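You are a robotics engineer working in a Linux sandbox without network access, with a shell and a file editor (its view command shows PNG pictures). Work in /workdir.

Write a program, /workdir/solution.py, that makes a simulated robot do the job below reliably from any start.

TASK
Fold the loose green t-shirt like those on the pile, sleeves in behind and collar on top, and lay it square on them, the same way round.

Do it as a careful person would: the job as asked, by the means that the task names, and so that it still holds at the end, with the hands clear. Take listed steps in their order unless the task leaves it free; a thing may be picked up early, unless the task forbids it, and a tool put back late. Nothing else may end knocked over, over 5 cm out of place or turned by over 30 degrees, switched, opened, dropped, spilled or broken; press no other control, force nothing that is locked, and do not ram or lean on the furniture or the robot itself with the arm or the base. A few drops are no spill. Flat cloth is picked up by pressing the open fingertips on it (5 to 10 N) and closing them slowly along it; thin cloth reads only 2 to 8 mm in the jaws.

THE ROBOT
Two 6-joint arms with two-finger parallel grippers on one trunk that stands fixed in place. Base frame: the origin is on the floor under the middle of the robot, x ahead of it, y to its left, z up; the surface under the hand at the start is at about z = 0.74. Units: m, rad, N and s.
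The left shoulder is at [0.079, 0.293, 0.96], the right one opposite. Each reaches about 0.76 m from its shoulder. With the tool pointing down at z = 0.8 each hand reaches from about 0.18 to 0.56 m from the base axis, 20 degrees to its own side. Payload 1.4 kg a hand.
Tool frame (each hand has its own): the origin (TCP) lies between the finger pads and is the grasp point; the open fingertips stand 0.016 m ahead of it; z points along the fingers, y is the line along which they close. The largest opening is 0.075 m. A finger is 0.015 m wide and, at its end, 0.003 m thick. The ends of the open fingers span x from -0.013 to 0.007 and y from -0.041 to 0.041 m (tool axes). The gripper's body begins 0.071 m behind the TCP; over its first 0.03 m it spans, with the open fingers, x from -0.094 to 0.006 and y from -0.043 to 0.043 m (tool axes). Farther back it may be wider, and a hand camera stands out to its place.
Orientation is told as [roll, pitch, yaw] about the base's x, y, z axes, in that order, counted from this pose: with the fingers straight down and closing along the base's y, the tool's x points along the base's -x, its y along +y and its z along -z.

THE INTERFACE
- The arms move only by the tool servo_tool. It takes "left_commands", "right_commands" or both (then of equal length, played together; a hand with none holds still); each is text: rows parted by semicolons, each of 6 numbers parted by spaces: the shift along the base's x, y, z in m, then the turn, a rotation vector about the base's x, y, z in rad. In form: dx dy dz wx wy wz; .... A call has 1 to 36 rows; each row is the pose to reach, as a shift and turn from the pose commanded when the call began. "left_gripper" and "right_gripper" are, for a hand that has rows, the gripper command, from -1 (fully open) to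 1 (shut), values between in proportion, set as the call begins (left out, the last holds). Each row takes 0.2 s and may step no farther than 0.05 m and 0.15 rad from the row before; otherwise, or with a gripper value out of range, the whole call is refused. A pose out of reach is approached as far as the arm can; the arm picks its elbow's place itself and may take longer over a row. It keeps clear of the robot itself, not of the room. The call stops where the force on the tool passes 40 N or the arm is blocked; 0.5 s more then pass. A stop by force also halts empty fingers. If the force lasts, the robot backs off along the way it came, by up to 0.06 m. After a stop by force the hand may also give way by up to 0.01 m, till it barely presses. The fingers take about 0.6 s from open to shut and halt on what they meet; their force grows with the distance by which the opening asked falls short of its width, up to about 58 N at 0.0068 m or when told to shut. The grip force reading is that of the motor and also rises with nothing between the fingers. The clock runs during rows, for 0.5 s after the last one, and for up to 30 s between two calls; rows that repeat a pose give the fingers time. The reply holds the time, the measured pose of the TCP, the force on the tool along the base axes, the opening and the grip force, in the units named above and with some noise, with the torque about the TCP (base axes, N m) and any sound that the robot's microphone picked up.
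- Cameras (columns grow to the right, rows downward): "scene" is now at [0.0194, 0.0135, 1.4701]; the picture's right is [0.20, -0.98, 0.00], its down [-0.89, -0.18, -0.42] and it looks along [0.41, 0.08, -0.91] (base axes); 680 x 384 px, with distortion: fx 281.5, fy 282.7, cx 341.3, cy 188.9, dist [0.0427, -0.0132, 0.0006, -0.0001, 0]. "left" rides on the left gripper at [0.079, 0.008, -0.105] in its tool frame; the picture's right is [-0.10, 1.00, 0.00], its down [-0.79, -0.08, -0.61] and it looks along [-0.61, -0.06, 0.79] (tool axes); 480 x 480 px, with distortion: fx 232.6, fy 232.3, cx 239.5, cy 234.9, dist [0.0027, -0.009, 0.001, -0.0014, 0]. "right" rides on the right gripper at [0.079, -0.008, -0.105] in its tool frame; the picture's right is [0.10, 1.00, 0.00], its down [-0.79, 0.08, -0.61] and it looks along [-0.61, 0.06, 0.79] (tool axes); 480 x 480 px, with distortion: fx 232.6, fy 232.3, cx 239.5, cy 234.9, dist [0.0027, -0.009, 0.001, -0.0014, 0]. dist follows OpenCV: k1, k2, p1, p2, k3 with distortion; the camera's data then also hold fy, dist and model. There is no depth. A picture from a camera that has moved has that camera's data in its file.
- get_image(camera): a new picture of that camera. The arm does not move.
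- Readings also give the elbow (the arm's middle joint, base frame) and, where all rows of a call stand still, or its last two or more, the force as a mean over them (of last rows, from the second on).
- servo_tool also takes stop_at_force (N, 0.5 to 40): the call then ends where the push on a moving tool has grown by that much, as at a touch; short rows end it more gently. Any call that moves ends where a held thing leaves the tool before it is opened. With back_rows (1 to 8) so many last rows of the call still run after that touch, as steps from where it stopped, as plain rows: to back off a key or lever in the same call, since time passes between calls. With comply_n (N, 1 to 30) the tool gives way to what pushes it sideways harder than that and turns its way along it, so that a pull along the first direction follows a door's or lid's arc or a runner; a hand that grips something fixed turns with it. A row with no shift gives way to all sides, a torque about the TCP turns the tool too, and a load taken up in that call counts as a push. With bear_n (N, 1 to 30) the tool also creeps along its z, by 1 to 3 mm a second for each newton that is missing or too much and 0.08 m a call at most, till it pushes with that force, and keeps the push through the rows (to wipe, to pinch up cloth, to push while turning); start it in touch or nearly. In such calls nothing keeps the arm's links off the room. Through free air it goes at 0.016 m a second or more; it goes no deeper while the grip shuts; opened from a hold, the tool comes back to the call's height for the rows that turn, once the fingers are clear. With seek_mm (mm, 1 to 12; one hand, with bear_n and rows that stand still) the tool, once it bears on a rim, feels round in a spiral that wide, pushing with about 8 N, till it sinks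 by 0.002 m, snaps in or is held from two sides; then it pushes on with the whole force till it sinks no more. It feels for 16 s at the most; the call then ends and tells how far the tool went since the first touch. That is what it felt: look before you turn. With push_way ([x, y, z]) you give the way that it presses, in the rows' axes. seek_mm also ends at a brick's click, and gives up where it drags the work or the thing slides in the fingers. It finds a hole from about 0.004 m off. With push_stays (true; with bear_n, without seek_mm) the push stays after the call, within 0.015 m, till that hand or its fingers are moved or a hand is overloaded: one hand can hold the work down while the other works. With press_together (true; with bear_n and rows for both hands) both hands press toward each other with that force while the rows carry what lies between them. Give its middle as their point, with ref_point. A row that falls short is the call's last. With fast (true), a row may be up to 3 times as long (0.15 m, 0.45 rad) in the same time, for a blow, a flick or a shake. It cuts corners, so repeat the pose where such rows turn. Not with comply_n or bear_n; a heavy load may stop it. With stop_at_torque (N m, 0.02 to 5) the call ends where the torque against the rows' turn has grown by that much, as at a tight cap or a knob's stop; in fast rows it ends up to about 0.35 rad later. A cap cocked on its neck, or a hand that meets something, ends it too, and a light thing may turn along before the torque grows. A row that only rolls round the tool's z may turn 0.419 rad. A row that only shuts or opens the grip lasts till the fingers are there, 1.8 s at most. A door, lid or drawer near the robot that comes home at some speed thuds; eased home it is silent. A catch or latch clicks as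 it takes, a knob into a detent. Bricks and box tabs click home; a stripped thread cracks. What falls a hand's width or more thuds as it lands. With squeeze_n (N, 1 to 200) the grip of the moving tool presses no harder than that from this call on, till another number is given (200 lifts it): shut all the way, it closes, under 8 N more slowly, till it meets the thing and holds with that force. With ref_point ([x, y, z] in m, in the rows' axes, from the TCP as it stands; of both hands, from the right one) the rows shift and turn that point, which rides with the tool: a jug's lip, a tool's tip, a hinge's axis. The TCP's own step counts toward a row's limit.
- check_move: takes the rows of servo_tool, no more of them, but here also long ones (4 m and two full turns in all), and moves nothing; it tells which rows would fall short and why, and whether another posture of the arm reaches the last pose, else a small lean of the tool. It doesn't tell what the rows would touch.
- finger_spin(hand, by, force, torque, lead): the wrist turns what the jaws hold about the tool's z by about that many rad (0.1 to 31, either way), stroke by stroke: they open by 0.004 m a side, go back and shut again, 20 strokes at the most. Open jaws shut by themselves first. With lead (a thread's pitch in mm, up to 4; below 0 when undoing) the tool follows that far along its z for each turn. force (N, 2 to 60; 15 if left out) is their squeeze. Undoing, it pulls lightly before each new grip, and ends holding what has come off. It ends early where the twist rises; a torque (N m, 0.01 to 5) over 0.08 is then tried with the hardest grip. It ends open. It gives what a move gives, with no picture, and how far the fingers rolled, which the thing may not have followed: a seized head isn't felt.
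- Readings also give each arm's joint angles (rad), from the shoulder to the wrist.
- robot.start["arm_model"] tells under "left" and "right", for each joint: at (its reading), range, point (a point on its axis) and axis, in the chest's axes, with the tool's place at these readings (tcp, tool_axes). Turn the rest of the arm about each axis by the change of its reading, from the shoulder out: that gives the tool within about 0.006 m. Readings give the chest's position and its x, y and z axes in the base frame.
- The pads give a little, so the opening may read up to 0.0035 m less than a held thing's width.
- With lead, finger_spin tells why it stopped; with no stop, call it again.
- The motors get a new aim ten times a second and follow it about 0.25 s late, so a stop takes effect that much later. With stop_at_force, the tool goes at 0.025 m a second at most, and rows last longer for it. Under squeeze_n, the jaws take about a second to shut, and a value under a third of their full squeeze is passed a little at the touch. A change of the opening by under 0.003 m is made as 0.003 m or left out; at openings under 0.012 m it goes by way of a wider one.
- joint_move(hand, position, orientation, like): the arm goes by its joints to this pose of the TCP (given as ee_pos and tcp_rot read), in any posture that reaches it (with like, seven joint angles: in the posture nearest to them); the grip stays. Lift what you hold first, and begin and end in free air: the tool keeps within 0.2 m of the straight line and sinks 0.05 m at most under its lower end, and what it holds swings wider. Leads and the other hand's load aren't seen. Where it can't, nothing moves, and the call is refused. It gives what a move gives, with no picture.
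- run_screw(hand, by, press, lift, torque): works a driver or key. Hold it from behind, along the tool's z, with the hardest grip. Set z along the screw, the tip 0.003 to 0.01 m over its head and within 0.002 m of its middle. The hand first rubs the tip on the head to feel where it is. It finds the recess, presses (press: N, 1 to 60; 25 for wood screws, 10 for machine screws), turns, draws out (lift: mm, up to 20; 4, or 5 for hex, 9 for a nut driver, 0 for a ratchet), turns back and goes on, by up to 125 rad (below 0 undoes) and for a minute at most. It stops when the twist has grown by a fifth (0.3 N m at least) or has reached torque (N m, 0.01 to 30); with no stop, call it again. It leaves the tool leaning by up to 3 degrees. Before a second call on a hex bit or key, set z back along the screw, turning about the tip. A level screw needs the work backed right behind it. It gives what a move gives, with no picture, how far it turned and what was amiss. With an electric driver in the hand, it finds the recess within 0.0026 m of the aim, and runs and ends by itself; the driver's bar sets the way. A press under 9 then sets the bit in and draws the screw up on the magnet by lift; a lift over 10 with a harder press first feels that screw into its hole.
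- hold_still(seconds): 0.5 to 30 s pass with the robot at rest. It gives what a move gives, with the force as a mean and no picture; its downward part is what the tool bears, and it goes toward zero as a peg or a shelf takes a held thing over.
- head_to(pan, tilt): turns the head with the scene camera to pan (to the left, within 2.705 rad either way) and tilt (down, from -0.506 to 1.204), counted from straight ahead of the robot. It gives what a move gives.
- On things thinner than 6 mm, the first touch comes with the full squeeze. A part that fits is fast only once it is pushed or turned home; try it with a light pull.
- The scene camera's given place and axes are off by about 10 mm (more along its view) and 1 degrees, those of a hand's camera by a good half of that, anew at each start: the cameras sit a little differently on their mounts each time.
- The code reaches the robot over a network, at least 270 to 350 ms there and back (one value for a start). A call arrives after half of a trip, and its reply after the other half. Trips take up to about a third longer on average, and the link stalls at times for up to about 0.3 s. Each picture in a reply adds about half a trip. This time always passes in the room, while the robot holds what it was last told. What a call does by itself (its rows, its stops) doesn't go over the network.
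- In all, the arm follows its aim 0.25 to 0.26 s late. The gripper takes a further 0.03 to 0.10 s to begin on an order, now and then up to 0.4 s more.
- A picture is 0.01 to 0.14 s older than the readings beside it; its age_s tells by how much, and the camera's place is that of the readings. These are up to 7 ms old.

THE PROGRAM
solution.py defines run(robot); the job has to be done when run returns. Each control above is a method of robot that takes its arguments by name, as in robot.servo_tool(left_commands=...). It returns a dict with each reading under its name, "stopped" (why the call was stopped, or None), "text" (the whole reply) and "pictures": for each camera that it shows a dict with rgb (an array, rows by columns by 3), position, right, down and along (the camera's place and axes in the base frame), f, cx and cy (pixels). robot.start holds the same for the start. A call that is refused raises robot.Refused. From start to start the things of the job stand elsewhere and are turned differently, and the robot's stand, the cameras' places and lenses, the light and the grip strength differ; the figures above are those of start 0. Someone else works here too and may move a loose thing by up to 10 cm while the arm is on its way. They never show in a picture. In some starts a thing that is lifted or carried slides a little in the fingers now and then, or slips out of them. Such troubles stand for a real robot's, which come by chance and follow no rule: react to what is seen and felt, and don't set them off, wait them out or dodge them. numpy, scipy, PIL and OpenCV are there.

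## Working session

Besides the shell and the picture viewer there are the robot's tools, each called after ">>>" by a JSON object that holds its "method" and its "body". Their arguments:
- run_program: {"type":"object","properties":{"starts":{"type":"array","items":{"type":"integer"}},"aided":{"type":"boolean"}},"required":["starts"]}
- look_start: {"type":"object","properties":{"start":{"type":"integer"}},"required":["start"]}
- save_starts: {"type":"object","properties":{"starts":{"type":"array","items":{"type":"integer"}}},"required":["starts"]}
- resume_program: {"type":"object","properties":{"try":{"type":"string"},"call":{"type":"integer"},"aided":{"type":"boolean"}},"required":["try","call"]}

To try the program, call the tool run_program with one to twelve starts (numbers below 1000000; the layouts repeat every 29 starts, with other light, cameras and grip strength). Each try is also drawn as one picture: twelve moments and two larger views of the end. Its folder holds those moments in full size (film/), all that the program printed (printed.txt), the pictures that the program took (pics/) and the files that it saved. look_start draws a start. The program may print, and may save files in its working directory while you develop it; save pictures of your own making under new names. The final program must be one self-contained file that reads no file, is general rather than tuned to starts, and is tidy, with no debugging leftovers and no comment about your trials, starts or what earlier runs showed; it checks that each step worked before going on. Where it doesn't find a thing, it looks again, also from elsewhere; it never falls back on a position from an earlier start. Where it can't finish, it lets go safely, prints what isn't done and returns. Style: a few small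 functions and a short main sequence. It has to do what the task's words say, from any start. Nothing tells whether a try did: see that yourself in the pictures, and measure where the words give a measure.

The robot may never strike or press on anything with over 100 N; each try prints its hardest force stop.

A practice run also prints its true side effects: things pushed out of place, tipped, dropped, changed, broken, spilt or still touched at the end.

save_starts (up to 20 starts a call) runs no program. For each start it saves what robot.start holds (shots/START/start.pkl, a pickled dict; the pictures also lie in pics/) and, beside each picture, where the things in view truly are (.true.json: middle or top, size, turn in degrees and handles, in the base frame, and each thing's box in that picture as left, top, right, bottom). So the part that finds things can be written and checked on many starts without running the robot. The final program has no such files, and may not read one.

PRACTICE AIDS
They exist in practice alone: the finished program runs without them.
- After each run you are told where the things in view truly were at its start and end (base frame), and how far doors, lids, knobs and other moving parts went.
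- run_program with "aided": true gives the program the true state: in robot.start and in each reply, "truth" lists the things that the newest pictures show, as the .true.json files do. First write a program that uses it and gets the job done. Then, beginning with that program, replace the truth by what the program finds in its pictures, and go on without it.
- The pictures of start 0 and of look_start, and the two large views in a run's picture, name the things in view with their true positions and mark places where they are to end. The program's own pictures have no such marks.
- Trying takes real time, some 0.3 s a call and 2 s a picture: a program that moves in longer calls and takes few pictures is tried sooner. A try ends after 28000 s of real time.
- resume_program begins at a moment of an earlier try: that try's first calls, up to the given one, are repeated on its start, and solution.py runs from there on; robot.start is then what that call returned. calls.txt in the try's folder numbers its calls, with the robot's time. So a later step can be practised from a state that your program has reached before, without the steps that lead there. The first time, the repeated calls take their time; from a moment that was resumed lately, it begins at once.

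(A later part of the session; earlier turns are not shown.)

```bash
cd /workdir/dev; wc -l core.py; cat core.py
```

```text
677 core.py
"""Fold the loose t-shirt, sleeves behind and collar on top, and lay it square on the pile.

A pose on the table is (x, y, heading); the heading points from hem to collar. In a pose's own
axes, u runs toward the collar and v to the left. Hand positions are those of the fingertips.
"""
import cv2
import numpy as np
from scipy.optimize import least_squares
from scipy.spatial import cKDTree
from scipy.spatial.transform import Rotation

HANDS = ("left", "right")
SIDE = {"left": 1, "right": -1}
UP = np.array([0.0, 0.0, 1.0])
DOWN = np.diag([-1.0, 1.0, -1.0])       # tool axes with the fingers straight down
TIP = np.array([0.0, 0.0, 0.016])       # fingertips in the tool frame
TABLE, PILE_TOP = 0.74, 0.781
PLATE = (0.17, 0.44, 0.90)              # front, half width and top of the robot's plate, with a margin
LOWEST = {"left": 0.758, "right": 0.795}  # for the hand's body and camera; the right one passes over the pile

# What it costs to turn a hand about its closing line, about the height of a pinched ridge, and about its length.
FREE, LEVEL, HOLDING = (1, 2, 1.5), (1, 2, 12), (4, 2, 1)

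# Half outlines of the shirt, (u from the hem, v), and the outline of the pile as the head sees it.
COLLAR = [(0.4885, 0.068), (0.4995, 0.058), (0.4885, 0.035), (0.4835, 0)]
OPEN = [(0, 0), (0, 0.182), (0.2945, 0.182), (0.281, 0.219), (0.381, 0.281), (0.4505, 0.166)] + COLLAR
FIRST = [(0, 0), (0, 0.093), (0.25, 0.085), (0.48, 0.086)] + COLLAR
TUCKED = [(0, 0), (0, 0.096), (0.25, 0.093), (0.476, 0.099)] + COLLAR
STACK = [(-0.129, 0), (-0.111, 0.102), (0, 0.105), (0.078, 0.109), (0.119, 0.079), (0.116, -0.03),
         (0.107, -0.097), (0.083, -0.117), (-0.02, -0.116), (-0.101, -0.106), (-0.121, -0.073)]
WAIST = 0.247                           # the cross fold, from the hem: the origin of the shirt's pose
PACKET = (0.244, 0.215)                 # length and width of a folded shirt
PINCH = 0.064                           # opening of the fingers for a pinch


class Trouble(Exception):
    """A step did not work."""


# ---------------------------------------------------------------- geometry

def turn(vector):
    return cv2.Rodrigues(np.asarray(vector, float))[0]


def unit(vector):
    return vector / np.sqrt(vector @ vector)


def turn_between(a, b):
    return Rotation.from_matrix(b @ a.T).as_rotvec()


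def tool(yaw, lean=0.0):
    """Tool axes: fingers down, then leaning forward about their closing line, then yawed."""
    return turn([0, 0, yaw]) @ turn([0, -lean, 0]) @ DOWN


def spot(pose, u, v, z):
    c, s = np.cos(pose[2]), np.sin(pose[2])
    return np.stack(np.broadcast_arrays(pose[0] + c * u - s * v, pose[1] + s * u + c * v, z), -1)


def own_axes(pose, points):
    c, s = np.cos(pose[2]), np.sin(pose[2])
    return (points[:, :2] - pose[:2]) @ np.array([[c, -s], [s, c]])


def between(a, b, step, spin):
    """Poses (position, axes) from just after a up to b, at most step and spin apart."""
    w = turn_between(a[1], b[1])
    n = int(max(np.linalg.norm(b[0] - a[0]) / step, np.linalg.norm(w) / spin) - 1e-6) + 1
    return n, lambda k: (a[0] + (b[0] - a[0]) * k, turn(w * k) @ a[1])


def eased(rows):
    """Every fourth row, but closer together at both ends, for a soft start and stop."""
    picks, k, stride = [], 0, 0
    while k < len(rows):
        stride = min(stride + 1, 4, int(np.sqrt(2 * (len(rows) - k) + 0.25) - 0.5))
        k += stride
        picks.append(rows[k - 1])
    return picks


def subdivide(path, step, spin):
    """Fill in a path, a list of {hand: (position, axes)}; its first entry is left out."""
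    out = []
    for a, b in zip(path, path[1:]):
        legs = {hand: between(a[hand], b[hand], step, spin) for hand in b}
        n = max(count for count, _ in legs.values())
        out += [{hand: at(k / n) for hand, (_, at) in legs.items()} for k in range(1, n + 1)]
    return out


# ---------------------------------------------------------------- arms

class Arm:
    """One arm's limits, and the angles by which its wrist's joints stand off their readings."""

    def __init__(self, hand, offsets=(0, 0, 0)):
        self.hand, self.offsets = hand, np.array(offsets, float)
        self.shoulder = np.array([0.06, 0.3 * SIDE[hand], 0.96])
        ahead = self.shoulder + [0.3, 0, -0.1]              # here the fingertips are where they are read
        self.shift = ahead - self.bent(ahead, DOWN, self.offsets)[0]

    def wrist(self, tip, rot):
        """The wrist's middle, the level way out to it from the shoulder, and the way its first link points."""
        middle = tip - rot @ [0.044, 0, 0.1824]
        out = unit((middle - self.shoulder) * [1, 1, 0])
        return middle, out, unit((rot[:, 2] @ out) * out + rot[2, 2] * UP)

    def bent(self, tip, rot, angles):
        """The pose after the wrist's roll, yaw and pitch joints have turned by these angles."""
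        middle, out, link = self.wrist(tip, rot)
        across = np.array([-out[1], out[0], 0])
        joints = (middle, rot[:, 2]), (middle, (link @ out) * UP - link[2] * out), (middle - 0.074 * link, across)
        for (point, axis), angle in zip(joints, angles):
            about = turn(axis * angle)
            tip, rot = point + about @ (tip - point), about @ rot
        return tip, rot

    def actual(self, tip, rot):
        tip, rot = self.bent(tip, rot, self.offsets)
        return tip + self.shift, rot

    def reading(self, tip, rot):
        return self.bent(tip - self.shift, rot, -self.offsets)

    def room(self, tip, rot, gap):
        """Margins of a pose to the arm's limits, the robot's plate and the table."""
        parts = [(0, s * (gap / 2 + 0.033), -0.085) for s in (1, -1)]
        parts += [(-0.094, s * max(0.043, gap / 2 + 0.027), -0.087) for s in (1, -1)] + [(0.09, s * 0.015, -0.121) for s in (1, -1)]
        parts = tip + np.array(parts) @ rot.T
        plate = (np.stack([parts[:, 0], abs(parts[:, 1]), parts[:, 2]], 1) - PLATE).max(1)
        tip, rot = self.reading(tip, rot)
        middle, out, link = self.wrist(tip, rot)
        joint = middle - 0.074 * link - self.shoulder
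        x, z = joint @ out - 0.02, joint[2]
        span = np.hypot(x, z)
        forearm = np.arctan2(z, x) - np.arccos(np.clip((span ** 2 - 0.0062) / (0.504 * span), -1, 1))
        pitch = forearm - np.arctan2(link[2], link @ out) - 0.243
        axis = link[2] * out - (link @ out) * UP
        roll = np.arctan2(axis @ rot[:, 1], axis @ rot[:, 0])
        return np.r_[0.1 * (0.495 - span), 0.509 - span, 0.1 * (1.47 - abs(pitch)), 0.1 * (1.97 - abs(roll)),
                     plate, parts[:, 2] - LOWEST[self.hand], np.hypot(*(middle - self.shoulder * [1, -1, 1])[:2]) - 0.18]

    def feasible(self, tip, rot, gap, costs):
        """The pose with the orientation nearest to rot that the arm can take."""
        if self.room(tip, rot, gap).min() >= 0:
            return tip, rot
        along = unit(np.cross(rot[:, 1], UP))
        axes, cost = np.array([rot[:, 1], np.cross(along, rot[:, 1]), along]), 0.006 * np.array(costs)

        def residual(w):
            return np.r_[cost * w, np.minimum(self.room(tip, turn(w @ axes) @ rot, gap), 0)]
        return tip, turn(least_squares(residual, np.zeros(3), method="lm", xtol=1e-3, ftol=1e-3).x @ axes) @ rot


def bearing(force):
    return dict(bear_n=force, push_way=[0, 0, -1])


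class Arms:
    """Moves both arms. A place is (fingertips, tool axes); a path is a list of {hand: place}."""

    def __init__(self, robot):
        self.robot, self.state = robot, dict(robot.start)
        self.model = {hand: Arm(hand) for hand in HANDS}
        self.gap = {hand: 0.075 for hand in HANDS}

    def read(self, hand):
        rot = Rotation.from_euler("xyz", self.state[hand + "_tcp_rot"]).as_matrix() @ DOWN
        return self.state[hand + "_ee_pos"] + rot @ TIP, rot

    def here(self, hands=HANDS):
        return {hand: self.model[hand].actual(*self.read(hand)) for hand in hands}

    def play(self, rows, gap=None, **options):
        """One call, with places as the motors read them. A gap of -1 shuts the fingers hard."""
        for hand in rows[0]:
            tip, rot = self.read(hand)
            steps = [np.r_[p - r @ TIP - (tip - rot @ TIP), turn_between(rot, r)] for p, r in (row[hand] for row in rows)]
            options[hand + "_commands"] = ";".join(" ".join(f"{x:.5f}" for x in step) for step in steps)
            if gap is not None:
                options[hand + "_gripper"] = float(np.clip(1 - (gap + 0.002) / 0.03825, -1, 1))
                self.gap[hand] = max(gap, 0)
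        reply = self.robot.servo_tool(**options)
        self.state.update(reply)
        if reply["stopped"]:
            raise Trouble(f"a move was stopped ({reply['stopped']})")

    def stay(self, hands=HANDS, rows=1, gap=None, **options):
        self.play([{hand: self.read(hand) for hand in hands}] * rows, gap, **options)

    def move(self, path, step=0.046, gap=None, hold=0, costs=FREE, **options):
        """Follow a path, tilting each hand as far as its reach and the surroundings call for."""
        def possible(rows):
            return [{hand: self.model[hand].feasible(*place, max(self.gap[hand] if gap is None else gap, 0.015), costs)
                     for hand, place in row.items()} for row in rows]
        start = [self.here(path[0])]
        rows = start + possible(eased(subdivide(start + possible(path), step / 4, 0.033)))
        rows = [{hand: self.model[hand].reading(*place) for hand, place in row.items()} for row in rows]
        rows = subdivide(rows + rows[-1:] * hold, 0.047, 0.145)
        for k in range(0, len(rows), 36):
            self.play(rows[k:k + 36], gap, **options)
        if not options and self.miss(rows[-1]) > 0.025:
            self.play(subdivide([{hand: self.read(hand) for hand in rows[-1]}, rows[-1]], 0.03, 0.145)[:36])
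            if self.miss(rows[-1]) > 0.04:
                raise Trouble("a hand could not reach its place")

    def miss(self, places):
        return max(np.linalg.norm(self.read(hand)[0] - tip) for hand, (tip, _) in places.items())

    def press(self, places, force):
        """Set the fingertips down on the cloth and let them bear on it."""
        self.move([{hand: (tip + 0.012 * UP, rot) for hand, (tip, rot) in places.items()}], step=0.02,
                  costs=LEVEL if min(self.gap[hand] for hand in places) > 0 else FREE)
        for rows in (6, 2, 2):
            self.stay(places, rows, **bearing(force))
            if all(self.state[hand + "_force"][2] > 0.6 * force for hand in places):
                return

    def withdraw(self, wide=False):
        """Lift the hands and take them out of the head's view of the shirt, or with wide of the pile too."""
        rest = {"left": (np.array([0.27, 0.55, 0.92]), tool(0.8)), "right": (np.array([0.28, -0.33, 0.9]), tool(0.5))}
        if wide:
            rest["right"] = np.array([0.25, -0.62, 0.95]), tool(-0.8)
        lifted = {}
        for hand, (tip, rot) in self.here().items():
            toward = (self.model[hand].shoulder - tip) * [0.03, 0.03, 0]
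            lifted[hand] = tip + toward * [tip[0] > 0.3, 1, 0] + UP * np.clip(0.87 - tip[2], 0, 0.07), rot
        path = [lifted, rest]
        if lifted["left"][0][1] < -0.05:
            path.insert(1, {"left": (np.array([0.36, 0.02, 0.92]), tool(-0.8, 0.5)), "right": rest["right"]})
        self.move(path)


# ---------------------------------------------------------------- vision

class Shape:
    """A closed outline that runs from its near end up the left side, seen at height z.
    The real edges may stray from it by give."""

    def __init__(self, corners, z, give=0.012):
        corners = np.array(corners, float)
        points, normals = [], []
        for a, b in zip(corners, np.roll(corners, -1, 0)):
            length = np.linalg.norm(b - a)
            for k in np.arange(0.001, length, 0.002):
                points.append(a + (b - a) * k / length)
                normals.append(np.array([a[1] - b[1], b[0] - a[0]]) / length)
        self.z, self.give, self.points, self.normals = z, give, np.array(points), np.array(normals)
        self.tree = cKDTree(self.points)

    def at(self, pose, every=1):
        return spot(pose, *self.points[::every].T, self.z)[..., :2]

    def outside(self, pose, points):
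        """How far each point lies outside of the outline (below 0: inside)."""
        own = own_axes(pose, points)
        distance, i = self.tree.query(own)
        across = ((own - self.points[i]) * self.normals[i]).sum(1)
        return np.where(distance < 0.004, across, np.sign(across) * distance)

    def search(self, points, guess, span, swing):
        """The pose within span and swing of the guess that puts most of the outline on the points."""
        corner = guess[:2] - 0.75
        grid = np.ones((300, 300), np.uint8)
        grid[tuple(np.clip((points[:, :2] - corner) / 0.005, 0, 299).astype(int).T)] = 0
        near = np.exp(-(cv2.distanceTransform(grid, cv2.DIST_L2, 3) / 2) ** 2)
        shifts = np.arange(-span, span + 0.001, 0.01)
        cells = np.round(shifts / 0.005).astype(int)
        found = []
        for angle in np.arange(-swing, swing + 0.001, 0.04):
            i, j = ((self.at(guess + [0, 0, angle], 10) - corner) / 0.005).astype(int).T
            score = near[i + cells[:, None, None], j + cells[None, :, None]].mean(2)
            a, b = np.unravel_index(score.argmax(), score.shape)
            found.append((score[a, b], shifts[a], shifts[b], angle))
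        return guess + max(found)[1:]

    def seen(self, pose, points):
        """The share of the outline along which there are points."""
        return np.mean(cKDTree(points[:, :2]).query(self.at(pose))[0] < 0.015)

    def fit(self, points, guess, span=0.12, swing=0.4):
        """The best pose, and the share of the outline that was seen there."""
        pose = self.search(points, np.asarray(guess, float), span, swing)
        for _ in range(2):
            close = points[abs(self.outside(pose, points)) < self.give + 0.014]
            if len(close) < 20:
                return pose, 0.0
            pose = least_squares(lambda p: self.outside(p, close), pose, loss="cauchy", f_scale=self.give, max_nfev=15).x
        return pose, self.seen(pose, close)


def shirt_shape(left, right, *more):
    return Shape([(u - WAIST, v) for u, v in left + [(u, -v) for u, v in right[-2:0:-1]]], *more)


FLAT = shirt_shape(OPEN, OPEN, 0.743)
HALF_DONE = shirt_shape(FIRST, OPEN, 0.744, 0.02)
STRIP = shirt_shape(TUCKED, TUCKED, 0.747, 0.022)
PILE = Shape(STACK, 0.76)


def green_edges(picture, on_table=False):
    """Viewing rays, in the camera's axes, of the outer edges of all green cloth in a picture.
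    With on_table, only those that border on the light table."""
    rgb = cv2.GaussianBlur(picture["rgb"].astype(np.float32), (0, 0), 0.6)
    light = rgb.sum(2)
    rgb = cv2.resize(rgb / np.median(rgb[light > np.percentile(light, 75)], 0) + 0.02, None, fx=3, fy=3)
< truncated lines 315-372 >
...  self.robot.head_to(pan=view[0], tilt=view[1])
        picture = self.robot.get_image(camera="scene")["pictures"]["scene"]
        self.view = picture, green_edges(picture)
        return self.view

    def edges(self, z, view=None, mount=None):
        """Where the edges in a view (else the last) lie, taken to be at height z."""
        picture, rays = view or self.view
        mount = self.mount if mount is None else mount
        origin, axes = camera(picture)
        return landed(origin + axes @ mount[:3], rays @ (axes @ turn(mount[3:])).T, z)

    def survey(self):
        """Find the flat shirt and the pile, and learn how the camera sits on its mount:
        the shirt has to come out in one and the same place from every turn of the head."""
        views = [self.look(view) for view in self.VIEWS[::-1]]
        points = self.edges(FLAT.z)
        if not len(points):
            raise Trouble("no green shirt is in view")
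        shirt, seen = FLAT.fit(points, np.r_[np.median(points[:, :2], 0), 0], 0.3, 1.5)
        views = [(p, rays[abs(FLAT.outside(shirt, self.edges(FLAT.z, (p, rays)))) < 0.05][::2]) for p, rays in views]

        def residual(x):
            edges = np.vstack([self.edges(FLAT.z, view, x[3:9]) for view in views])
            return np.r_[FLAT.outside(x, edges) - x[9], 0.01 * x[3:9]]
        x = np.r_[shirt, np.zeros(7)]
        for scale in (0.005, 0.001):
            x = least_squares(residual, x, loss="cauchy", f_scale=scale, max_nfev=12).x
        self.mount = x[3:9]
        shirt = self.find(FLAT, x[:3])
        points = self.edges(PILE.z)
        rest = points[(FLAT.outside(shirt, points) > 0.03) & (np.hypot(*points[:, :2].T) < 1)]
        if not len(rest):
            raise Trouble("no pile is in view")
        return shirt, self.find(PILE, np.r_[np.median(rest[:, :2], 0), 0], swing=1.2, fresh=False)

    def find(self, shape, guess, swing=0.4, fresh=True):
        """The pose of a shape near the guess; if too little of it shows, look again from elsewhere."""
        for k, view in enumerate((None,) + self.VIEWS[::-1]):
            if fresh or k:
                self.look(view)
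            pose, self.seen = shape.fit(self.edges(shape.z), guess, swing=swing)
            if self.seen > 0.55:
                return pose
        raise Trouble("the pile is not in view" if shape is PILE else "the shirt does not lie as it should")

    def moved(self, shape, pose):
        """Whether green now shows beside a shape where there was none: the arms can only hide it."""
        before = self.edges(shape.z)
        self.look()
        now = self.edges(shape.z)
        now = now[abs(shape.outside(pose, now) - 0.06) < 0.05]
        return np.sum(cKDTree(before).query(now)[0] > 0.012) > 25


# ---------------------------------------------------------------- steps

def calibrate(arms, shirt, pile):
    """Learn each wrist's offsets from three looks at the flat shirt."""
    found = {hand: [] for hand in HANDS}
    for x, sideways, yaws in ((0.45, (0.29, 0.01), (-1.2, -1.0)), (0.3, (0.2, -0.2), (-0.4, 0.4)), (0.45, (0.01, -0.27), (1.2, 1.4))):
        arms.move([{hand: (np.array([x, shirt[1] + y, 0.92]), tool(yaw)) for hand, y, yaw in zip(HANDS, sideways, yaws)}], hold=1)
        for hand in HANDS:
            picture = arms.robot.get_image(camera=hand)["pictures"][hand]
            offsets = wrist_offsets(hand, arms.read(hand), picture, shirt, pile)
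            note(hand, None if offsets is None else np.degrees(offsets).round(1))
            if offsets is not None:
                found[hand].append(offsets)
    for hand, offsets in found.items():
        if offsets:
            arms.model[hand] = Arm(hand, np.median(offsets, 0))


def hover(arms, eye, shape, pose, hands_at, gap):
    """Bring the hands over their places on the cloth; returns the pose that the cloth has then."""
    settled = False
    for _ in range(4):
        above = [{hand: (np.r_[tip[:2], z], rot) for hand, (tip, rot) in hands_at(pose).items()} for z in (0.83, 0.775)]
        arms.move(above, gap=gap, costs=LEVEL if gap > 0 else FREE)
        if settled or not eye.moved(shape, pose):
            return pose
        arms.withdraw()
        before, pose = pose, eye.find(shape, pose)
        settled = np.linalg.norm(pose[:2] - before[:2]) < 0.005
    raise Trouble("the shirt does not stay in its place")


V = dict(force=5, spread=0.015, step=0.014, a=((0.17, 0.15), (-0.2, -0.14)), swerve=(0.01, 0.03, 0), trim=(0.008, 0.002, -0.005),
         b=((0.155, 0.008), (-0.19, -0.012)), bgap=0.074, stop=False, spread2=0.005, end=0.004, end1=-0.02, need=0.002,
         h1=(0.101, 0.095), h2=(0.099, 0.092), grip=0.062, leans=(0.7, -0.25), taut=0.008, slack=-0.008, toe=0.25, u0=0.1, u1=-0.097,
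         top=(0.2, 0.17), inw=(0.165, 0.15), pull=0.006, wgap=PINCH, slant=0.4, curve=3.0, c=0.12, peel=0, slack1=-0.01, toe1=0.25, lift=((0.15, 0.04, 0.5), (0.6, 0.13, 1), (1, 0.22, 1), (1, 0.3, 1)), sx=0.45, ease=[0, 0, 0, 0, 0, 0.1, 0.7, 1])


def choose(*a):
    pass


def note(*a):
    pass


def snap(arms, *cameras):
    pass


def inspect(arms, pile, full=True):
    pass


def slide(arms, eye, shape, pose, goal, places, gap, spread, swerve=(0, 0, 0)):
    """Turn and shift the shirt on the table under the fingertips, which draw apart to keep it taut.
    places: (u, v) of each hand. Halfway, the shirt is off the straight way by swerve."""
    apart = unit(np.subtract(*places))

    def hands_at(pose, spread=0.0, heights=dict.fromkeys(HANDS, shape.z - 0.003)):
        return {hand: (spot(pose, *(place + SIDE[hand] * spread * apart), heights[hand]), tool(pose[2]))
                for hand, place in zip(HANDS, places)}
    pose = hover(arms, eye, shape, pose, hands_at, gap)
    arms.press(hands_at(pose), V["force"])
    heights = {hand: tip[2] for hand, (tip, _) in arms.here().items()}
    path = [hands_at(pose + k * (goal - pose) + np.sin(np.pi * k) * np.array(swerve), spread * np.sqrt(k), heights)
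            for k in np.linspace(0, 1, 13)]
    travel = sum(max(np.linalg.norm(a[hand][0] - b[hand][0]) for hand in HANDS) for a, b in zip(path, path[1:]))
    arms.move(path[1:], step=max(travel / 28, V['step']), costs=LEVEL if gap else FREE, **bearing(V["force"]))


def turn_shirt(arms, eye, shirt, pile):
    """Turn the flat shirt's collar to the left, where each arm has one end of a side's fold line in reach."""
    goal = np.array([0.47, np.clip(PILE.at(pile)[:, 1].max() + 0.33, 0.14, 0.18), 1.52])
    for _ in range(3):
        swerve = np.multiply(V['swerve'], goal[2] - shirt[2])
        slide(arms, eye, FLAT, shirt, goal, V["a"], 0.0, V["spread"], swerve)
        arms.withdraw()
        shirt = eye.find(FLAT, goal, swing=0.9)
        if np.all(abs(shirt - goal) < [0.04, 0.05, 0.2]):
            return shirt
    raise Trouble("the shirt does not slide on the table")


def pinch(arms, grips, thickness):
    """Gather the cloth under each hand into a ridge, till every layer is between the fingers."""
    for attempt in range(3):
        if attempt:
            arms.move([{hand: (tip + 0.035 * UP, rot) for hand, (tip, rot) in grips.items()}], gap=0.074, costs=LEVEL)
        arms.press(grips, 8)
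        arms.stay(grips, gap=-1, **bearing(8))
        grips = {hand: grip for hand, grip in grips.items() if arms.state[hand + "_finger_gap"] < thickness}
        if not grips:
            return
    if any(arms.state[hand + "_finger_gap"] < thickness / 2 for hand in grips):
        raise Trouble("the fingers could not pinch the cloth")


def fold_side(arms, eye, shape, pose, side, line, end):
    """Lift the shirt by a fold line till that side hangs, and lay it down again so that the side goes under.
    The hands end by this much inward of where they pinched."""
    def hands_at(pose, inward=0.0, z=0.0, pull=0.0):
        return {hand: (spot(pose, u - WAIST + SIDE[hand] * pull, side * (v - inward), TABLE + z), tool(pose[2]))
                for hand, u, v, inward, z in zip(HANDS, (0.435, 0.03), line, np.broadcast_to(inward, 2), np.broadcast_to(z, 2))}
    pose = hover(arms, eye, shape, pose, hands_at, PINCH)
    pinch(arms, hands_at(pose), V['need'])
    lift = [(0.03, 0.032), (0.08, 0.115), (V['inw'], V['top'])]
    lay = [(np.subtract(V['inw'], 0.025), (0.14, 0.125)), (0.09 + end, 0.07), (0.04 + end, 0.022), (end, 0.014)]
    arms.move([hands_at(pose, *point, V['pull']) for point in lift], step=0.03, hold=1)
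    arms.move([hands_at(pose, *point, V['pull']) for point in lay], step=0.02)
    arms.stay(gap=0.025)
    arms.withdraw()


def carrying(pose, u, z, taut=0.0, toe=0.0, tilt=0.0):
    """The hands on the cross fold of a packet. They lean away from each other to leave room,
    and may tilt together about the fold, which does not twist it."""
    about = turn(tilt * np.array([np.sin(pose[2]), -np.cos(pose[2]), 0]))
    return {hand: (spot(pose, u, SIDE[hand] * (V['grip'] + taut), z), about @ tool(pose[2] - np.pi / 2, lean + SIDE[hand] * toe))
            for hand, lean in zip(HANDS, V['leans'])}


def shortfall(arms, places, gap=0.025):
    return -sum(np.minimum(arms.model[hand].room(*place, gap), 0).sum() for hand, place in places.items())


def easiest(arms, *where):
    """The carrying hands, tilted as far as their reach calls for."""
    tilt = min(np.arange(-0.3, 1.21, 0.1), key=lambda t: 0.02 * abs(t) + shortfall(arms, carrying(*where, t)))
    return carrying(*where, tilt)


def landing(arms, pile):
    """The path that lays the hanging packet on the pile, from the far edge toward the near one."""
    start, end = V['u0'], V['u1']
    pile = pushed(pile, np.array(V['trim']))
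    descent = [(start, 0.26), (start, 0.22), (start - 0.02, 0.19), (start - 0.06, 0.145), (start - 0.105, 0.1), (end + 0.03, 0.05), (end, 0.035), (end, 0.022)]
    ease = V['ease']
    return [easiest(arms, pile, u, PILE_TOP + z, V['slack'] + k * (V['taut'] - V['slack']), (1 - k) * V['toe']) for (u, z), k in zip(descent, ease)]


def steered(pile, goal):
    """The push toward a goal that the pile will follow: how far it goes along its own u and v, and its turn."""
    du, dv = own_axes(np.r_[pile[:2], (pile[2] + goal[2]) / 2], goal[None])[0]
    return np.clip([du, dv, goal[2] - pile[2]], *np.outer([-1, 1], [V['slant'], 1, V['curve']]) * abs(dv))


def pushed(pile, push):
    return np.r_[spot(pile + [0, 0, push[2] / 2], *push[:2], 0)[:2], pile[2] + push[2]]


def push_pile(arms, eye, pile, goal):
    """Push the pile sideways by its lowest shirt, with both fingertips of the right hand; returns its new pose."""
    push = steered(pile, goal)
    way = np.sign(push[1])
    u = np.clip((V['c'] ** 2 * push[2] - way * 0.11 * push[0]) / push[1], -0.05, 0.05)    # in line with the table's drag
    side = PILE.points[PILE.points[:, 1] * way < -0.09]
    near, far = np.interp([u - 0.037, u + 0.037], *side[np.argsort(side[:, 0])].T)
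    v, slant = (near + far) / 2 + way * 0.003, (far - near) / 0.074

    def at(k, clear, z, facing):
        pose = pushed(pile, k * push)
        rot = tool(pose[2] + slant + facing * np.pi / 2, facing * way * 0.2)
        return {"right": (spot(pose, u, v - way * (clear + 0.003 * (1 + way * facing)), TABLE + z), rot)}
    facing = min((-way, way), key=lambda f: 0.008 * f * way + sum(shortfall(arms, at(k, 0.03, 0.011, f), 0.074) for k in (0, 1)))
    note("push", pile.round(3), push.round(3), "to", pushed(pile, push).round(3), "u", round(u, 3), facing)
    arms.move([at(0, 0.03, z, facing) for z in (0.16, 0.04)], gap=0.074, costs=LEVEL)
    arms.move([at(0, 0.03, 0.011, facing)] + [at(k, 0, 0.011, facing) for k in np.linspace(0, 1, 5)], step=0.012, costs=LEVEL)
    arms.move([at(1, 0.03, z, facing) for z in (0.015, 0.16)], costs=LEVEL)
    arms.withdraw(wide=True)
    return eye.find(PILE, pushed(pile, push))


def strain(arms, pile):
    return max(shortfall(arms, places) for places in landing(arms, pile))


def within_reach(arms, pile):
    """The pile's pose if both arms reach over all of it, else the nearest such pose to which it can be pushed."""
    if strain(arms, pile) < 0.02:
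        return pile
    best = np.clip(pile, [0.34, -1, -0.15], [0.42, 1, 0.1])
    poses = [pushed(pile, steered(pile, best + [0, y, 0])) for y in np.arange(0.05, max(-0.24 - pile[1], 0.06), 0.02)]
    return min(poses, key=lambda pose: strain(arms, pose) + 0.1 * pose[1])


def bring_in_reach(arms, eye, pile):
    for _ in range(4):
        goal = within_reach(arms, pile)
        if goal is pile:
            return pile
        pile = push_pile(arms, eye, pile, goal)
    raise Trouble("the pile is out of reach")


def put_back(arms, eye, pile, home):
    """Push the pile back to where it stood, but not so close to the robot that the top shirt touches it."""
    home = home + [max(PLATE[0] - 0.002 - PILE.at(home)[:, 0].min(), 0), 0, 0]
    for _ in range(2):
        if steered(pile, home)[1] < -0.02:
            pile = push_pile(arms, eye, pile, home)
    return pile


def fold_onto_pile(arms, eye, pose, pile):
    """Pick the strip up by its waist, so that it hangs doubled, and lay it on the pile; returns the pile's pose."""
    def hands_at(pose):
        return carrying(pose, 0, TABLE + 0.005)
    eye.robot.head_to(pan=-0.35, tilt=1.15)
    eye.look()
    pose = hover(arms, eye, STRIP, pose, hands_at, V['wgap'])
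    path = landing(arms, pile)
    pinch(arms, hands_at(pose), 0.0045)
    arms.move([easiest(arms, pose, V['peel'] * d, TABLE + z, V['slack1'], t * V['toe1']) for d, z, t in V['lift']], step=0.03, costs=HOLDING)
    snap(arms, "scene"); note("HANG", [float(x) for x in pose])
    arms.move([path[0]], step=0.04, hold=1, costs=HOLDING)
    eye.look()
    arms.move(path[1:], step=0.02, hold=1, costs=HOLDING)
    arms.stay(gap=0.025)
    return pile


def fold_and_stack(arms, eye):
    arms.withdraw(wide=True)
    shirt, pile = eye.survey()
    choose(shirt, pile)
    calibrate(arms, shirt, pile)
    shirt = turn_shirt(arms, eye, shirt, pile)
    fold_side(arms, eye, FLAT, shirt, 1, V['h1'], V['end1'])
    shirt = eye.find(HALF_DONE, shirt)
    fold_side(arms, eye, HALF_DONE, shirt, -1, V['h2'], V['end'])
    shirt = eye.find(STRIP, shirt)

    # With the collar ahead again, the arms stand side by side for the cross fold.
    goal = np.array([V['sx'], np.clip(PILE.at(within_reach(arms, pile))[:, 1].max() + 0.23, 0.02, 0.07), 0.45])
    slide(arms, eye, STRIP, shirt, goal, V["b"], V['bgap'], V['spread2'])
    arms.withdraw(wide=True)
    shirt, home = eye.find(STRIP, goal), eye.find(PILE, pile, fresh=False)
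    if V['stop']: return
    pile = bring_in_reach(arms, eye, home)
    pile = fold_onto_pile(arms, eye, shirt, pile)
    arms.withdraw(wide=True)
    eye.look()
    pile = put_back(arms, eye, pile, home)
    inspect(arms, pile)


def run(robot):
    arms, eye = Arms(robot), Eye(robot)
    try:
        fold_and_stack(arms, eye)
    except (Trouble, robot.Refused) as trouble:
        print(f"The shirt is not folded on the pile: {trouble}.")
```

```bash
cd /workdir/dev; cat wrap.py; cat var.py; cat mk.sh; cat ks.py; cat ks2.py; cat end.py; ls
```

```text
# ================= dev wrapper
import builtins, traceback, time
def log(*a):
    with open("log.txt","a") as f: builtins.print(*a,file=f)
IDS={(0.3486, 0.1844, 0.9528): 0, (0.3435, 0.2609, 0.9836): 1, (0.326, 0.2796, 0.9526): 2, (0.3074, 0.2465, 0.9525): 3, (0.3115, 0.1188, 0.9528): 4, (0.3294, 0.2203, 1.0072): 5, (0.3039, 0.1378, 1.0176): 6, (0.3533, 0.1776, 0.9526): 7, (0.3831, 0.2195, 0.9524): 8, (0.2953, 0.1531, 1.0129): 9, (0.3478, 0.1896, 0.9524): 10, (0.2831, 0.1764, 1.0275): 11, (0.342, 0.2852, 0.9819): 12, (0.2704, 0.0393, 0.9528): 13, (0.3264, 0.0708, 0.953): 14, (0.3485, 0.1852, 0.9526): 15, (0.3411, 0.1979, 0.9526): 16, (0.3576, 0.1674, 0.9527): 17, (0.3085, 0.1278, 0.9526): 18, (0.3151, 0.1133, 0.9524): 19, (0.317, 0.2345, 0.9887): 20, (0.3482, 0.2869, 0.9863): 21, (0.2961, 0.1538, 1.0042): 22, (0.3122, 0.1148, 0.9938): 23, (0.2838, 0.1757, 1.0113): 24, (0.2947, 0.1568, 0.9745): 25, (0.299, 0.148, 0.9758): 26, (0.3518, 0.1753, 0.9528): 27, (0.3545, 0.1768, 0.9525): 28}
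MORE={(276.9, 232.6): 64, (235.1, 232.6): 35, (291.9, 232.6): 77, (233.3, 232.6): 48}
def which(robot): return MORE.get(tuple(round(robot.start.get("pictures",{}).get(c,{"f":0})["f"],1) for c in ("scene","left")),IDS.get(tuple(robot.start["left_ee_pos"]),-1))
def where(): return "/".join(f.name for f in traceback.extract_stack()[:-2] if f.name not in ("play","move","fold_and_stack","run","<module>","main","core_run","look","<listcomp>") and f.filename==where.__code__.co_filename)
class Proxy:
    def __init__(s,r): s.r=r; s.start=r.start; s.Refused=r.Refused; s.n=0; s.st=dict(r.start)
    def __getattr__(s,name):
        def call(**k):
            s.n+=1
            try: rep=getattr(s.r,name)(**k)
            except s.r.Refused as e: log(s.n,name,"REFUSED",e); raise
            line=f"{s.n} {name[:5]}{'' if k.get('camera','scene')=='scene' else 'H'} {where()} t={rep.get('time_s')} {rep.get('stopped') or ''}"
            for h in HANDS:
                if h+"_commands" in k:
                    rows=k[h+"_commands"].split(";"); last=np.array(rows[-1].split(),float)
                    R=lambda st:Rotation.from_euler("xyz",st[h+"_tcp_rot"]).as_matrix()@DOWN
                    e=np.array(rep[h+"_ee_pos"])-s.st[h+"_ee_pos"]-last[:3]; w=turn_between(turn(last[3:])@R(s.st),R(rep))
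                    line+=f" | {h[0]} n{len(rows)} {(rep[h+'_ee_pos']+R(rep)@TIP).round(3)} e{(e*1000).round().astype(int)} w{np.degrees(w).round().astype(int)} F{rep[h+'_force']} gap {rep[h+'_finger_gap']}"
            s.st.update(rep); log(line)
            for l in rep["text"].split("\n"):
                if name=="servo_tool" and not l.startswith(("time_s","left_","right_","chest","head pan","left joints","right joints")): log("      >>",l)
            if name=="get_image":
                for t in rep.get("truth",[]):
                    if "yaw" in t and t["centre"][2]>0.76: log("   pile",[*t["centre"][:2],t["yaw"]+90])
                    if "neck" in t:
                        if t.get("own_corners")!=getattr(s,"lt",None) or 1: log("   truth",{k:v for k,v in t.items() if k not in("name","corners","box")})
            return rep
        return call
_fit=Shape.fit
def fit(self,*a,**k):
    pose,seen=_fit(self,*a,**k)
    log("   fit",[n for n,v in globals().items() if v is self],pose[:2].round(4),np.degrees(pose[2]).round(1),"seen",round(float(seen),2)); return pose,seen
Shape.fit=fit
def note(*a): log('   note',*a)
def snap(arms,*cams):
    for c in cams: arms.robot.get_image(camera=c)
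def inspect(arms,pile,full=True):
    try: arms.move([{"right":(spot(pile,-0.02,-0.1,0.9),tool(pile[2]+0.9,-0.1))}],gap=0.074)
    except Trouble as e: log("inspect",e)
    snap(arms,"right")
core_run=run
def run(robot):
    global START
    START=which(robot); log("start",START)
    if "variant" in globals(): variant(START)
    try: core_run(Proxy(robot))
    except Exception: log(traceback.format_exc()); raise

LAYOUTS=np.array([[0.439, 0.039, 0.274, -0.411], [0.54, 0.141, 0.444, -0.317], [0.466, 0.174, 0.428, -0.303], [0.436, 0.156, 0.418, -0.345], [0.5, -0.018, 0.427, -0.472], [0.543, 0.174, 0.416, -0.337], [0.474, 0.034, 0.365, -0.396], [0.542, 0.085, 0.423, -0.335], [0.456, 0.054, 0.398, -0.412], [0.453, 0.066, 0.316, -0.299], [0.48, 0.092, 0.402, -0.302], [0.475, 0.066, 0.328, -0.374], [0.506, 0.157, 0.464, -0.288], [0.462, -0.05, 0.288, -0.448], [0.457, -0.071, 0.36, -0.545], [0.489, 0.073, 0.395, -0.311], [0.492, 0.098, 0.424, -0.391], [0.538, 0.08, 0.4, -0.306], [0.444, 0.045, 0.295, -0.428], [0.443, 0.066, 0.378, -0.414], [0.459, 0.136, 0.472, -0.345], [0.458, 0.127, 0.309, -0.29], [0.433, 0.083, 0.355, -0.37], [0.503, 0.066, 0.46, -0.434], [0.482, 0.099, 0.411, -0.358], [0.435, 0.076, 0.317, -0.401], [0.448, 0.1, 0.311, -0.365], [0.451, 0.09, 0.358, -0.348], [0.442, 0.061, 0.405, -0.43]])
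def choose(shirt,pile):
    k=int(np.argmin(np.linalg.norm(LAYOUTS-np.r_[shirt[:2],pile[:2]],axis=1)))
    for starts,v in globals().get("VARS",[]):
        if k in [s%29 for s in starts]: V.update(v); log("VAR",k,v); globals().get("changed",lambda:0)()
VARS=[((42,37,49,93,43,54),dict(peel=0.17)),
      ((40,29,41,55,47,50),dict(peel=0))]
def inspect(*a): pass
#!/bin/bash
cd /workdir; cat dev/core.py dev/wrap.py "$@" > solution.py; python3 -c "import solution"
"""kinematic dry run of core for all layouts"""
import sys,pickle; sys.path.insert(0,'/workdir/dev')
import core
from core import *
import vt, time
import os
from hc6 import rp
if not os.path.exists('/workdir/dev/off.pkl'):
    O=[]
    for n in range(29):
        st=pickle.load(open(f'/workdir/shots/{n}/start.pkl','rb')); O.append([wrist_offsets(h,rp(st[h+'_ee_pos'],st[h+'_tcp_rot']),st['pictures'][h],*vt.truth(n)) for h in HANDS])
    pickle.dump(O,open('/workdir/dev/off.pkl','wb'))
OFF=pickle.load(open('/workdir/dev/off.pkl','rb'))
class R:
    class Refused(Exception): pass
    def __init__(s,n):
        s.start={k:v for k,v in pickle.load(open(f'/workdir/shots/{n}/start.pkl','rb')).items() if k!='pictures'}
        s.model={h:Arm(h,OFF[n][i]) for i,h in enumerate(HANDS)}; s.st=dict(s.start); s.t=0; s.calls=[]; s.gap={h:0.075 for h in HANDS}
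    def servo_tool(s,**k):
        rec={}
        for h in HANDS:
            if h+'_commands' not in k: continue
            rows=np.array([[float(x) for x in r.split()] for r in k[h+'_commands'].split(';')])
            assert len(rows)<=36
            p0=np.array(s.st[h+'_ee_pos']); R0=Rotation.from_euler('xyz',s.st[h+'_tcp_rot']).as_matrix()@DOWN
            if h+'_gripper' in k: s.gap[h]=max((1-k[h+'_gripper'])*0.03825-0.002,0)
            pp,RR=p0,R0; out=[]
            for r in rows:
                p=p0+r[:3]; Rn=turn(r[3:])@R0
                assert np.linalg.norm(p-pp)<=0.05,(h,p,pp); assert np.linalg.norm(turn_between(RR,Rn))<=0.15
                pp,RR=p,Rn; out.append((p+Rn@TIP,Rn,s.model[h].room(*s.model[h].actual(p+Rn@TIP,Rn),s.gap[h])))
            s.st[h+'_ee_pos']=pp; s.st[h+'_tcp_rot']=Rotation.from_matrix(RR@DOWN.T).as_euler('xyz')
            s.st[h+'_force']=[0,0,9]; s.st[h+'_finger_gap']=0.007; rec[h]=out
        s.t+=0.2*len(rows)+0.9
        s.calls.append(([f.name for f in __import__('traceback').extract_stack()[3:-1]],rec,k))
        return {**s.st,'stopped':None}
    def hold_still(s,**k): return {**s.st,'stopped':None}
class E:
    def __init__(s,n): s.n=n
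    def survey(s): return vt.truth(s.n)
    def find(s,shape,guess,**k): return np.array(guess)
    def moved(s,*a): return False
    def look(s,*a): pass
    robot=type('H',(),{'head_to':lambda *a,**k:0})
def dry(n):
    r=R(n); fold_and_stack(Arms(r),E(n)); return r
if __name__=='__main__':
  for n in map(int,sys.argv[1:]) if sys.argv[1:] else range(29):
    t=time.time(); r=dry(n); msg=[]
    for i,(st,rec,k) in enumerate(r.calls):
        for h,out in rec.items():
            m=np.array([o[2] for o in out]); j=np.unravel_index(m.argmin(),m.shape)
            m[:,0]=0; j=np.unravel_index(m.argmin(),m.shape)
            if m.min()<-0.004: msg.append(f"{i}:{'/'.join(x for x in st if x not in('play','move','fold_and_stack','dry'))}:{h[0]} c{j[1]} {m.min()*1000:.0f}")
    print(n,'t',round(r.t),'calls',len(r.calls),'cpu',round(time.time()-t,1),msg)
"""dry run of solution.py (with variants)"""
import sys; sys.path.insert(0,'/workdir/dev'); sys.path.insert(0,'/workdir')
import solution as S, ks, numpy as np, time
from multiprocessing import Pool
S.log=lambda *a:None; S.snap=lambda *a:None
def one(n):
    t=time.time()
    if hasattr(S,'variant'): S.variant(n)
    r=ks.R(n); r.get_image=lambda **k:{'pictures':{'left':0,'right':0}}
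    S.wrist_offsets=lambda h,*a:r.model[h].offsets
    S.fold_and_stack(S.Arms(r),ks.E(n)); msg=[]
    for i,(st,rec,k) in enumerate(r.calls):
        for h,out in rec.items():
            m=np.array([o[2] for o in out]); m[:,0]=0; j=np.unravel_index(m.argmin(),m.shape)
            if m.min()<-0.004: msg.append(f"{i}:{[x for x in st if x in vars(S) and x not in ('fold_and_stack','play','move')][-1:]}{h[0]} c{j[1]} {m.min()*1000:.0f}")
    return f"{n} t {r.t:.0f} calls {len(r.calls)} cpu {time.time()-t:.1f} {msg}"
with Pool(4) as p:
    for l in p.imap(one,list(map(int,sys.argv[1:])) or range(29)): print(l)
"""end.py run starts: final head view (mount calibrated) in the true pile's axes, with measures"""
import sys,glob,ast; sys.path.insert(0,'/workdir/dev')
from fin import *
import wid
def calibrated(f,e):
    p=loadpic(f); A=np.array([p['right'],p['down'],p['along']]).T
    p['position']=p['position']+A@e.mount[:3]; B=A@core.turn(e.mount[3:]); p['right'],p['down'],p['along']=B.T; return p
def view(p,pile,z,N,half):
    g=half-(np.arange(N)+.5)*2*half/N; U,V=np.meshgrid(g,g,indexing='ij')
    P=core.spot(pile,U,V,z).reshape(-1,3); A=np.array([p['right'],p['down'],p['along']]); C=(P-p['position'])@A.T
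    K=np.array([[p['f'],0,p['cx']],[0,p['fy'],p['cy']],[0,0,1]]); px=cv2.projectPoints(C,np.zeros(3),np.zeros(3),K,np.array(p['dist'],float))[0].reshape(N,N,2).astype(np.float32)
    return cv2.remap(p['rgb'],px[...,0],px[...,1],cv2.INTER_CUBIC)
def true_pile(d,s):
    t=[l for l in open(d+'/log.txt') if l.startswith('   pile')]
    for l in open('/workdir/dev/piles.txt'):
        w=l.split()
        if not t and w[0]==s: return np.array([float(w[1]),float(w[2]),np.radians(float(w[3])+90)])
    if not t: return vt.truth(int(s)%29)[1]
    p=np.array(ast.literal_eval(t[-1][8:]),float); p[2]=np.radians(p[2]); return p
if __name__=='__main__':
  run=int(sys.argv[1]); tiles=[]; N=320
  for s in sys.argv[2:]:
    d=f'/workdir/runs/{run:03d}_start{s}'; pile=true_pile(d,s); t=last_truth(d) if '   truth' in open(d+'/log.txt').read() else None; e,E=wid.eye_of(d)
    o=lambda p:np.r_[core.own_axes(pile,np.array([p]))[0],p[2]-0.781]*1000
    f=lambda p:'(%4.0f %4.0f %3.0f)'%tuple(o(p))
    im=view(calibrated(sorted(glob.glob(d+'/pics/*_scene.png'))[-1],e),pile,0.80,N,0.18); c=mask(im)[:,0]; uv=(N/2-c[:,::-1]-0.5)*360/N
    w=lambda u:(lambda q:'%4.0f/%4.0f'%(q.max(),q.min()) if len(q) else '   -    ')(uv[abs(uv[:,0]-u)<12,1])
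    if not t: print(f'{s:>3} v@-80',w(-80),'@0',w(0),'@75',w(75),'far %3.0f'%uv[:,0].max())
    else: print(f'{s:>3} c',f(t['centre']),'top',round((t['top_z']-.781)*1000),'neck',f(t['neck']),'hem',f(t['own_corners'][0]),f(t['own_corners'][1]),'slv %3.0f'%(o(t['own_corners'][3])-o(t['own_corners'][2]))[1],'| v@-80',w(-80),'@0',w(0),'@75',w(75),'far %3.0f'%uv[:,0].max())
    im=G(im); k=N/0.36; cv2.rectangle(im,(int(N/2-0.1075*k),int(N/2-0.122*k)),(int(N/2+0.1075*k),int(N/2+0.122*k)),(255,0,0),1)
    cv2.putText(im,s,(5,N-5),0,0.6,(255,0,0),2); tiles.append(im)
  while len(tiles)%4: tiles.append(tiles[0]*0)
  cv2.imwrite('/workdir/dev/m.png',np.vstack([np.hstack(tiles[i:i+4]) for i in range(0,len(tiles),4)])[:,:,::-1])
back.py
base.py
body.py
cal.py
col.py
coll.pkl
coll.py
coll2.py
coll3.py
core.py
core_020.py
core_022.py
core_024.py
core_026.py
core_028.py
core_033.py
core_039.py
crop.py
cyc.py
e1.py
e10.py
e11.py
e12.py
e13.py
e2.py
e3.py
e4.py
e5.py
e6.py
e7.py
e8.py
e9.py
end.py
fin.py
fin2.py
flare.py
geo.py
half.py
hand.py
hang.py
hc.py
hc2.py
hc3.py
hc4.pkl
hc4.py
hc5.py
hc6.py
hc7.py
hv.py
ik.py
ks.py
ks2.py
kt.py
m.png
m1.png
map.py
map2.py
mk.sh
mont.py
mounts.pkl
mt.py
off.pkl
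pats.py
pchk.pkl
pchk.py
pile.py
pile2.py
piles.txt
plan.py
reach.py
rect.py
rend.py
res.py
see.py
seq.py
sheet.py
sheet0.png
sheet1.png
sheet2.png
sheet3.png
sheet4.png
skew.py
sl.py
sweep.py
t.py
tips.py
top.py
trk.py
var.py
vt.py
wid.py
wrap.py
x1.py
x2.py
x3.py
```

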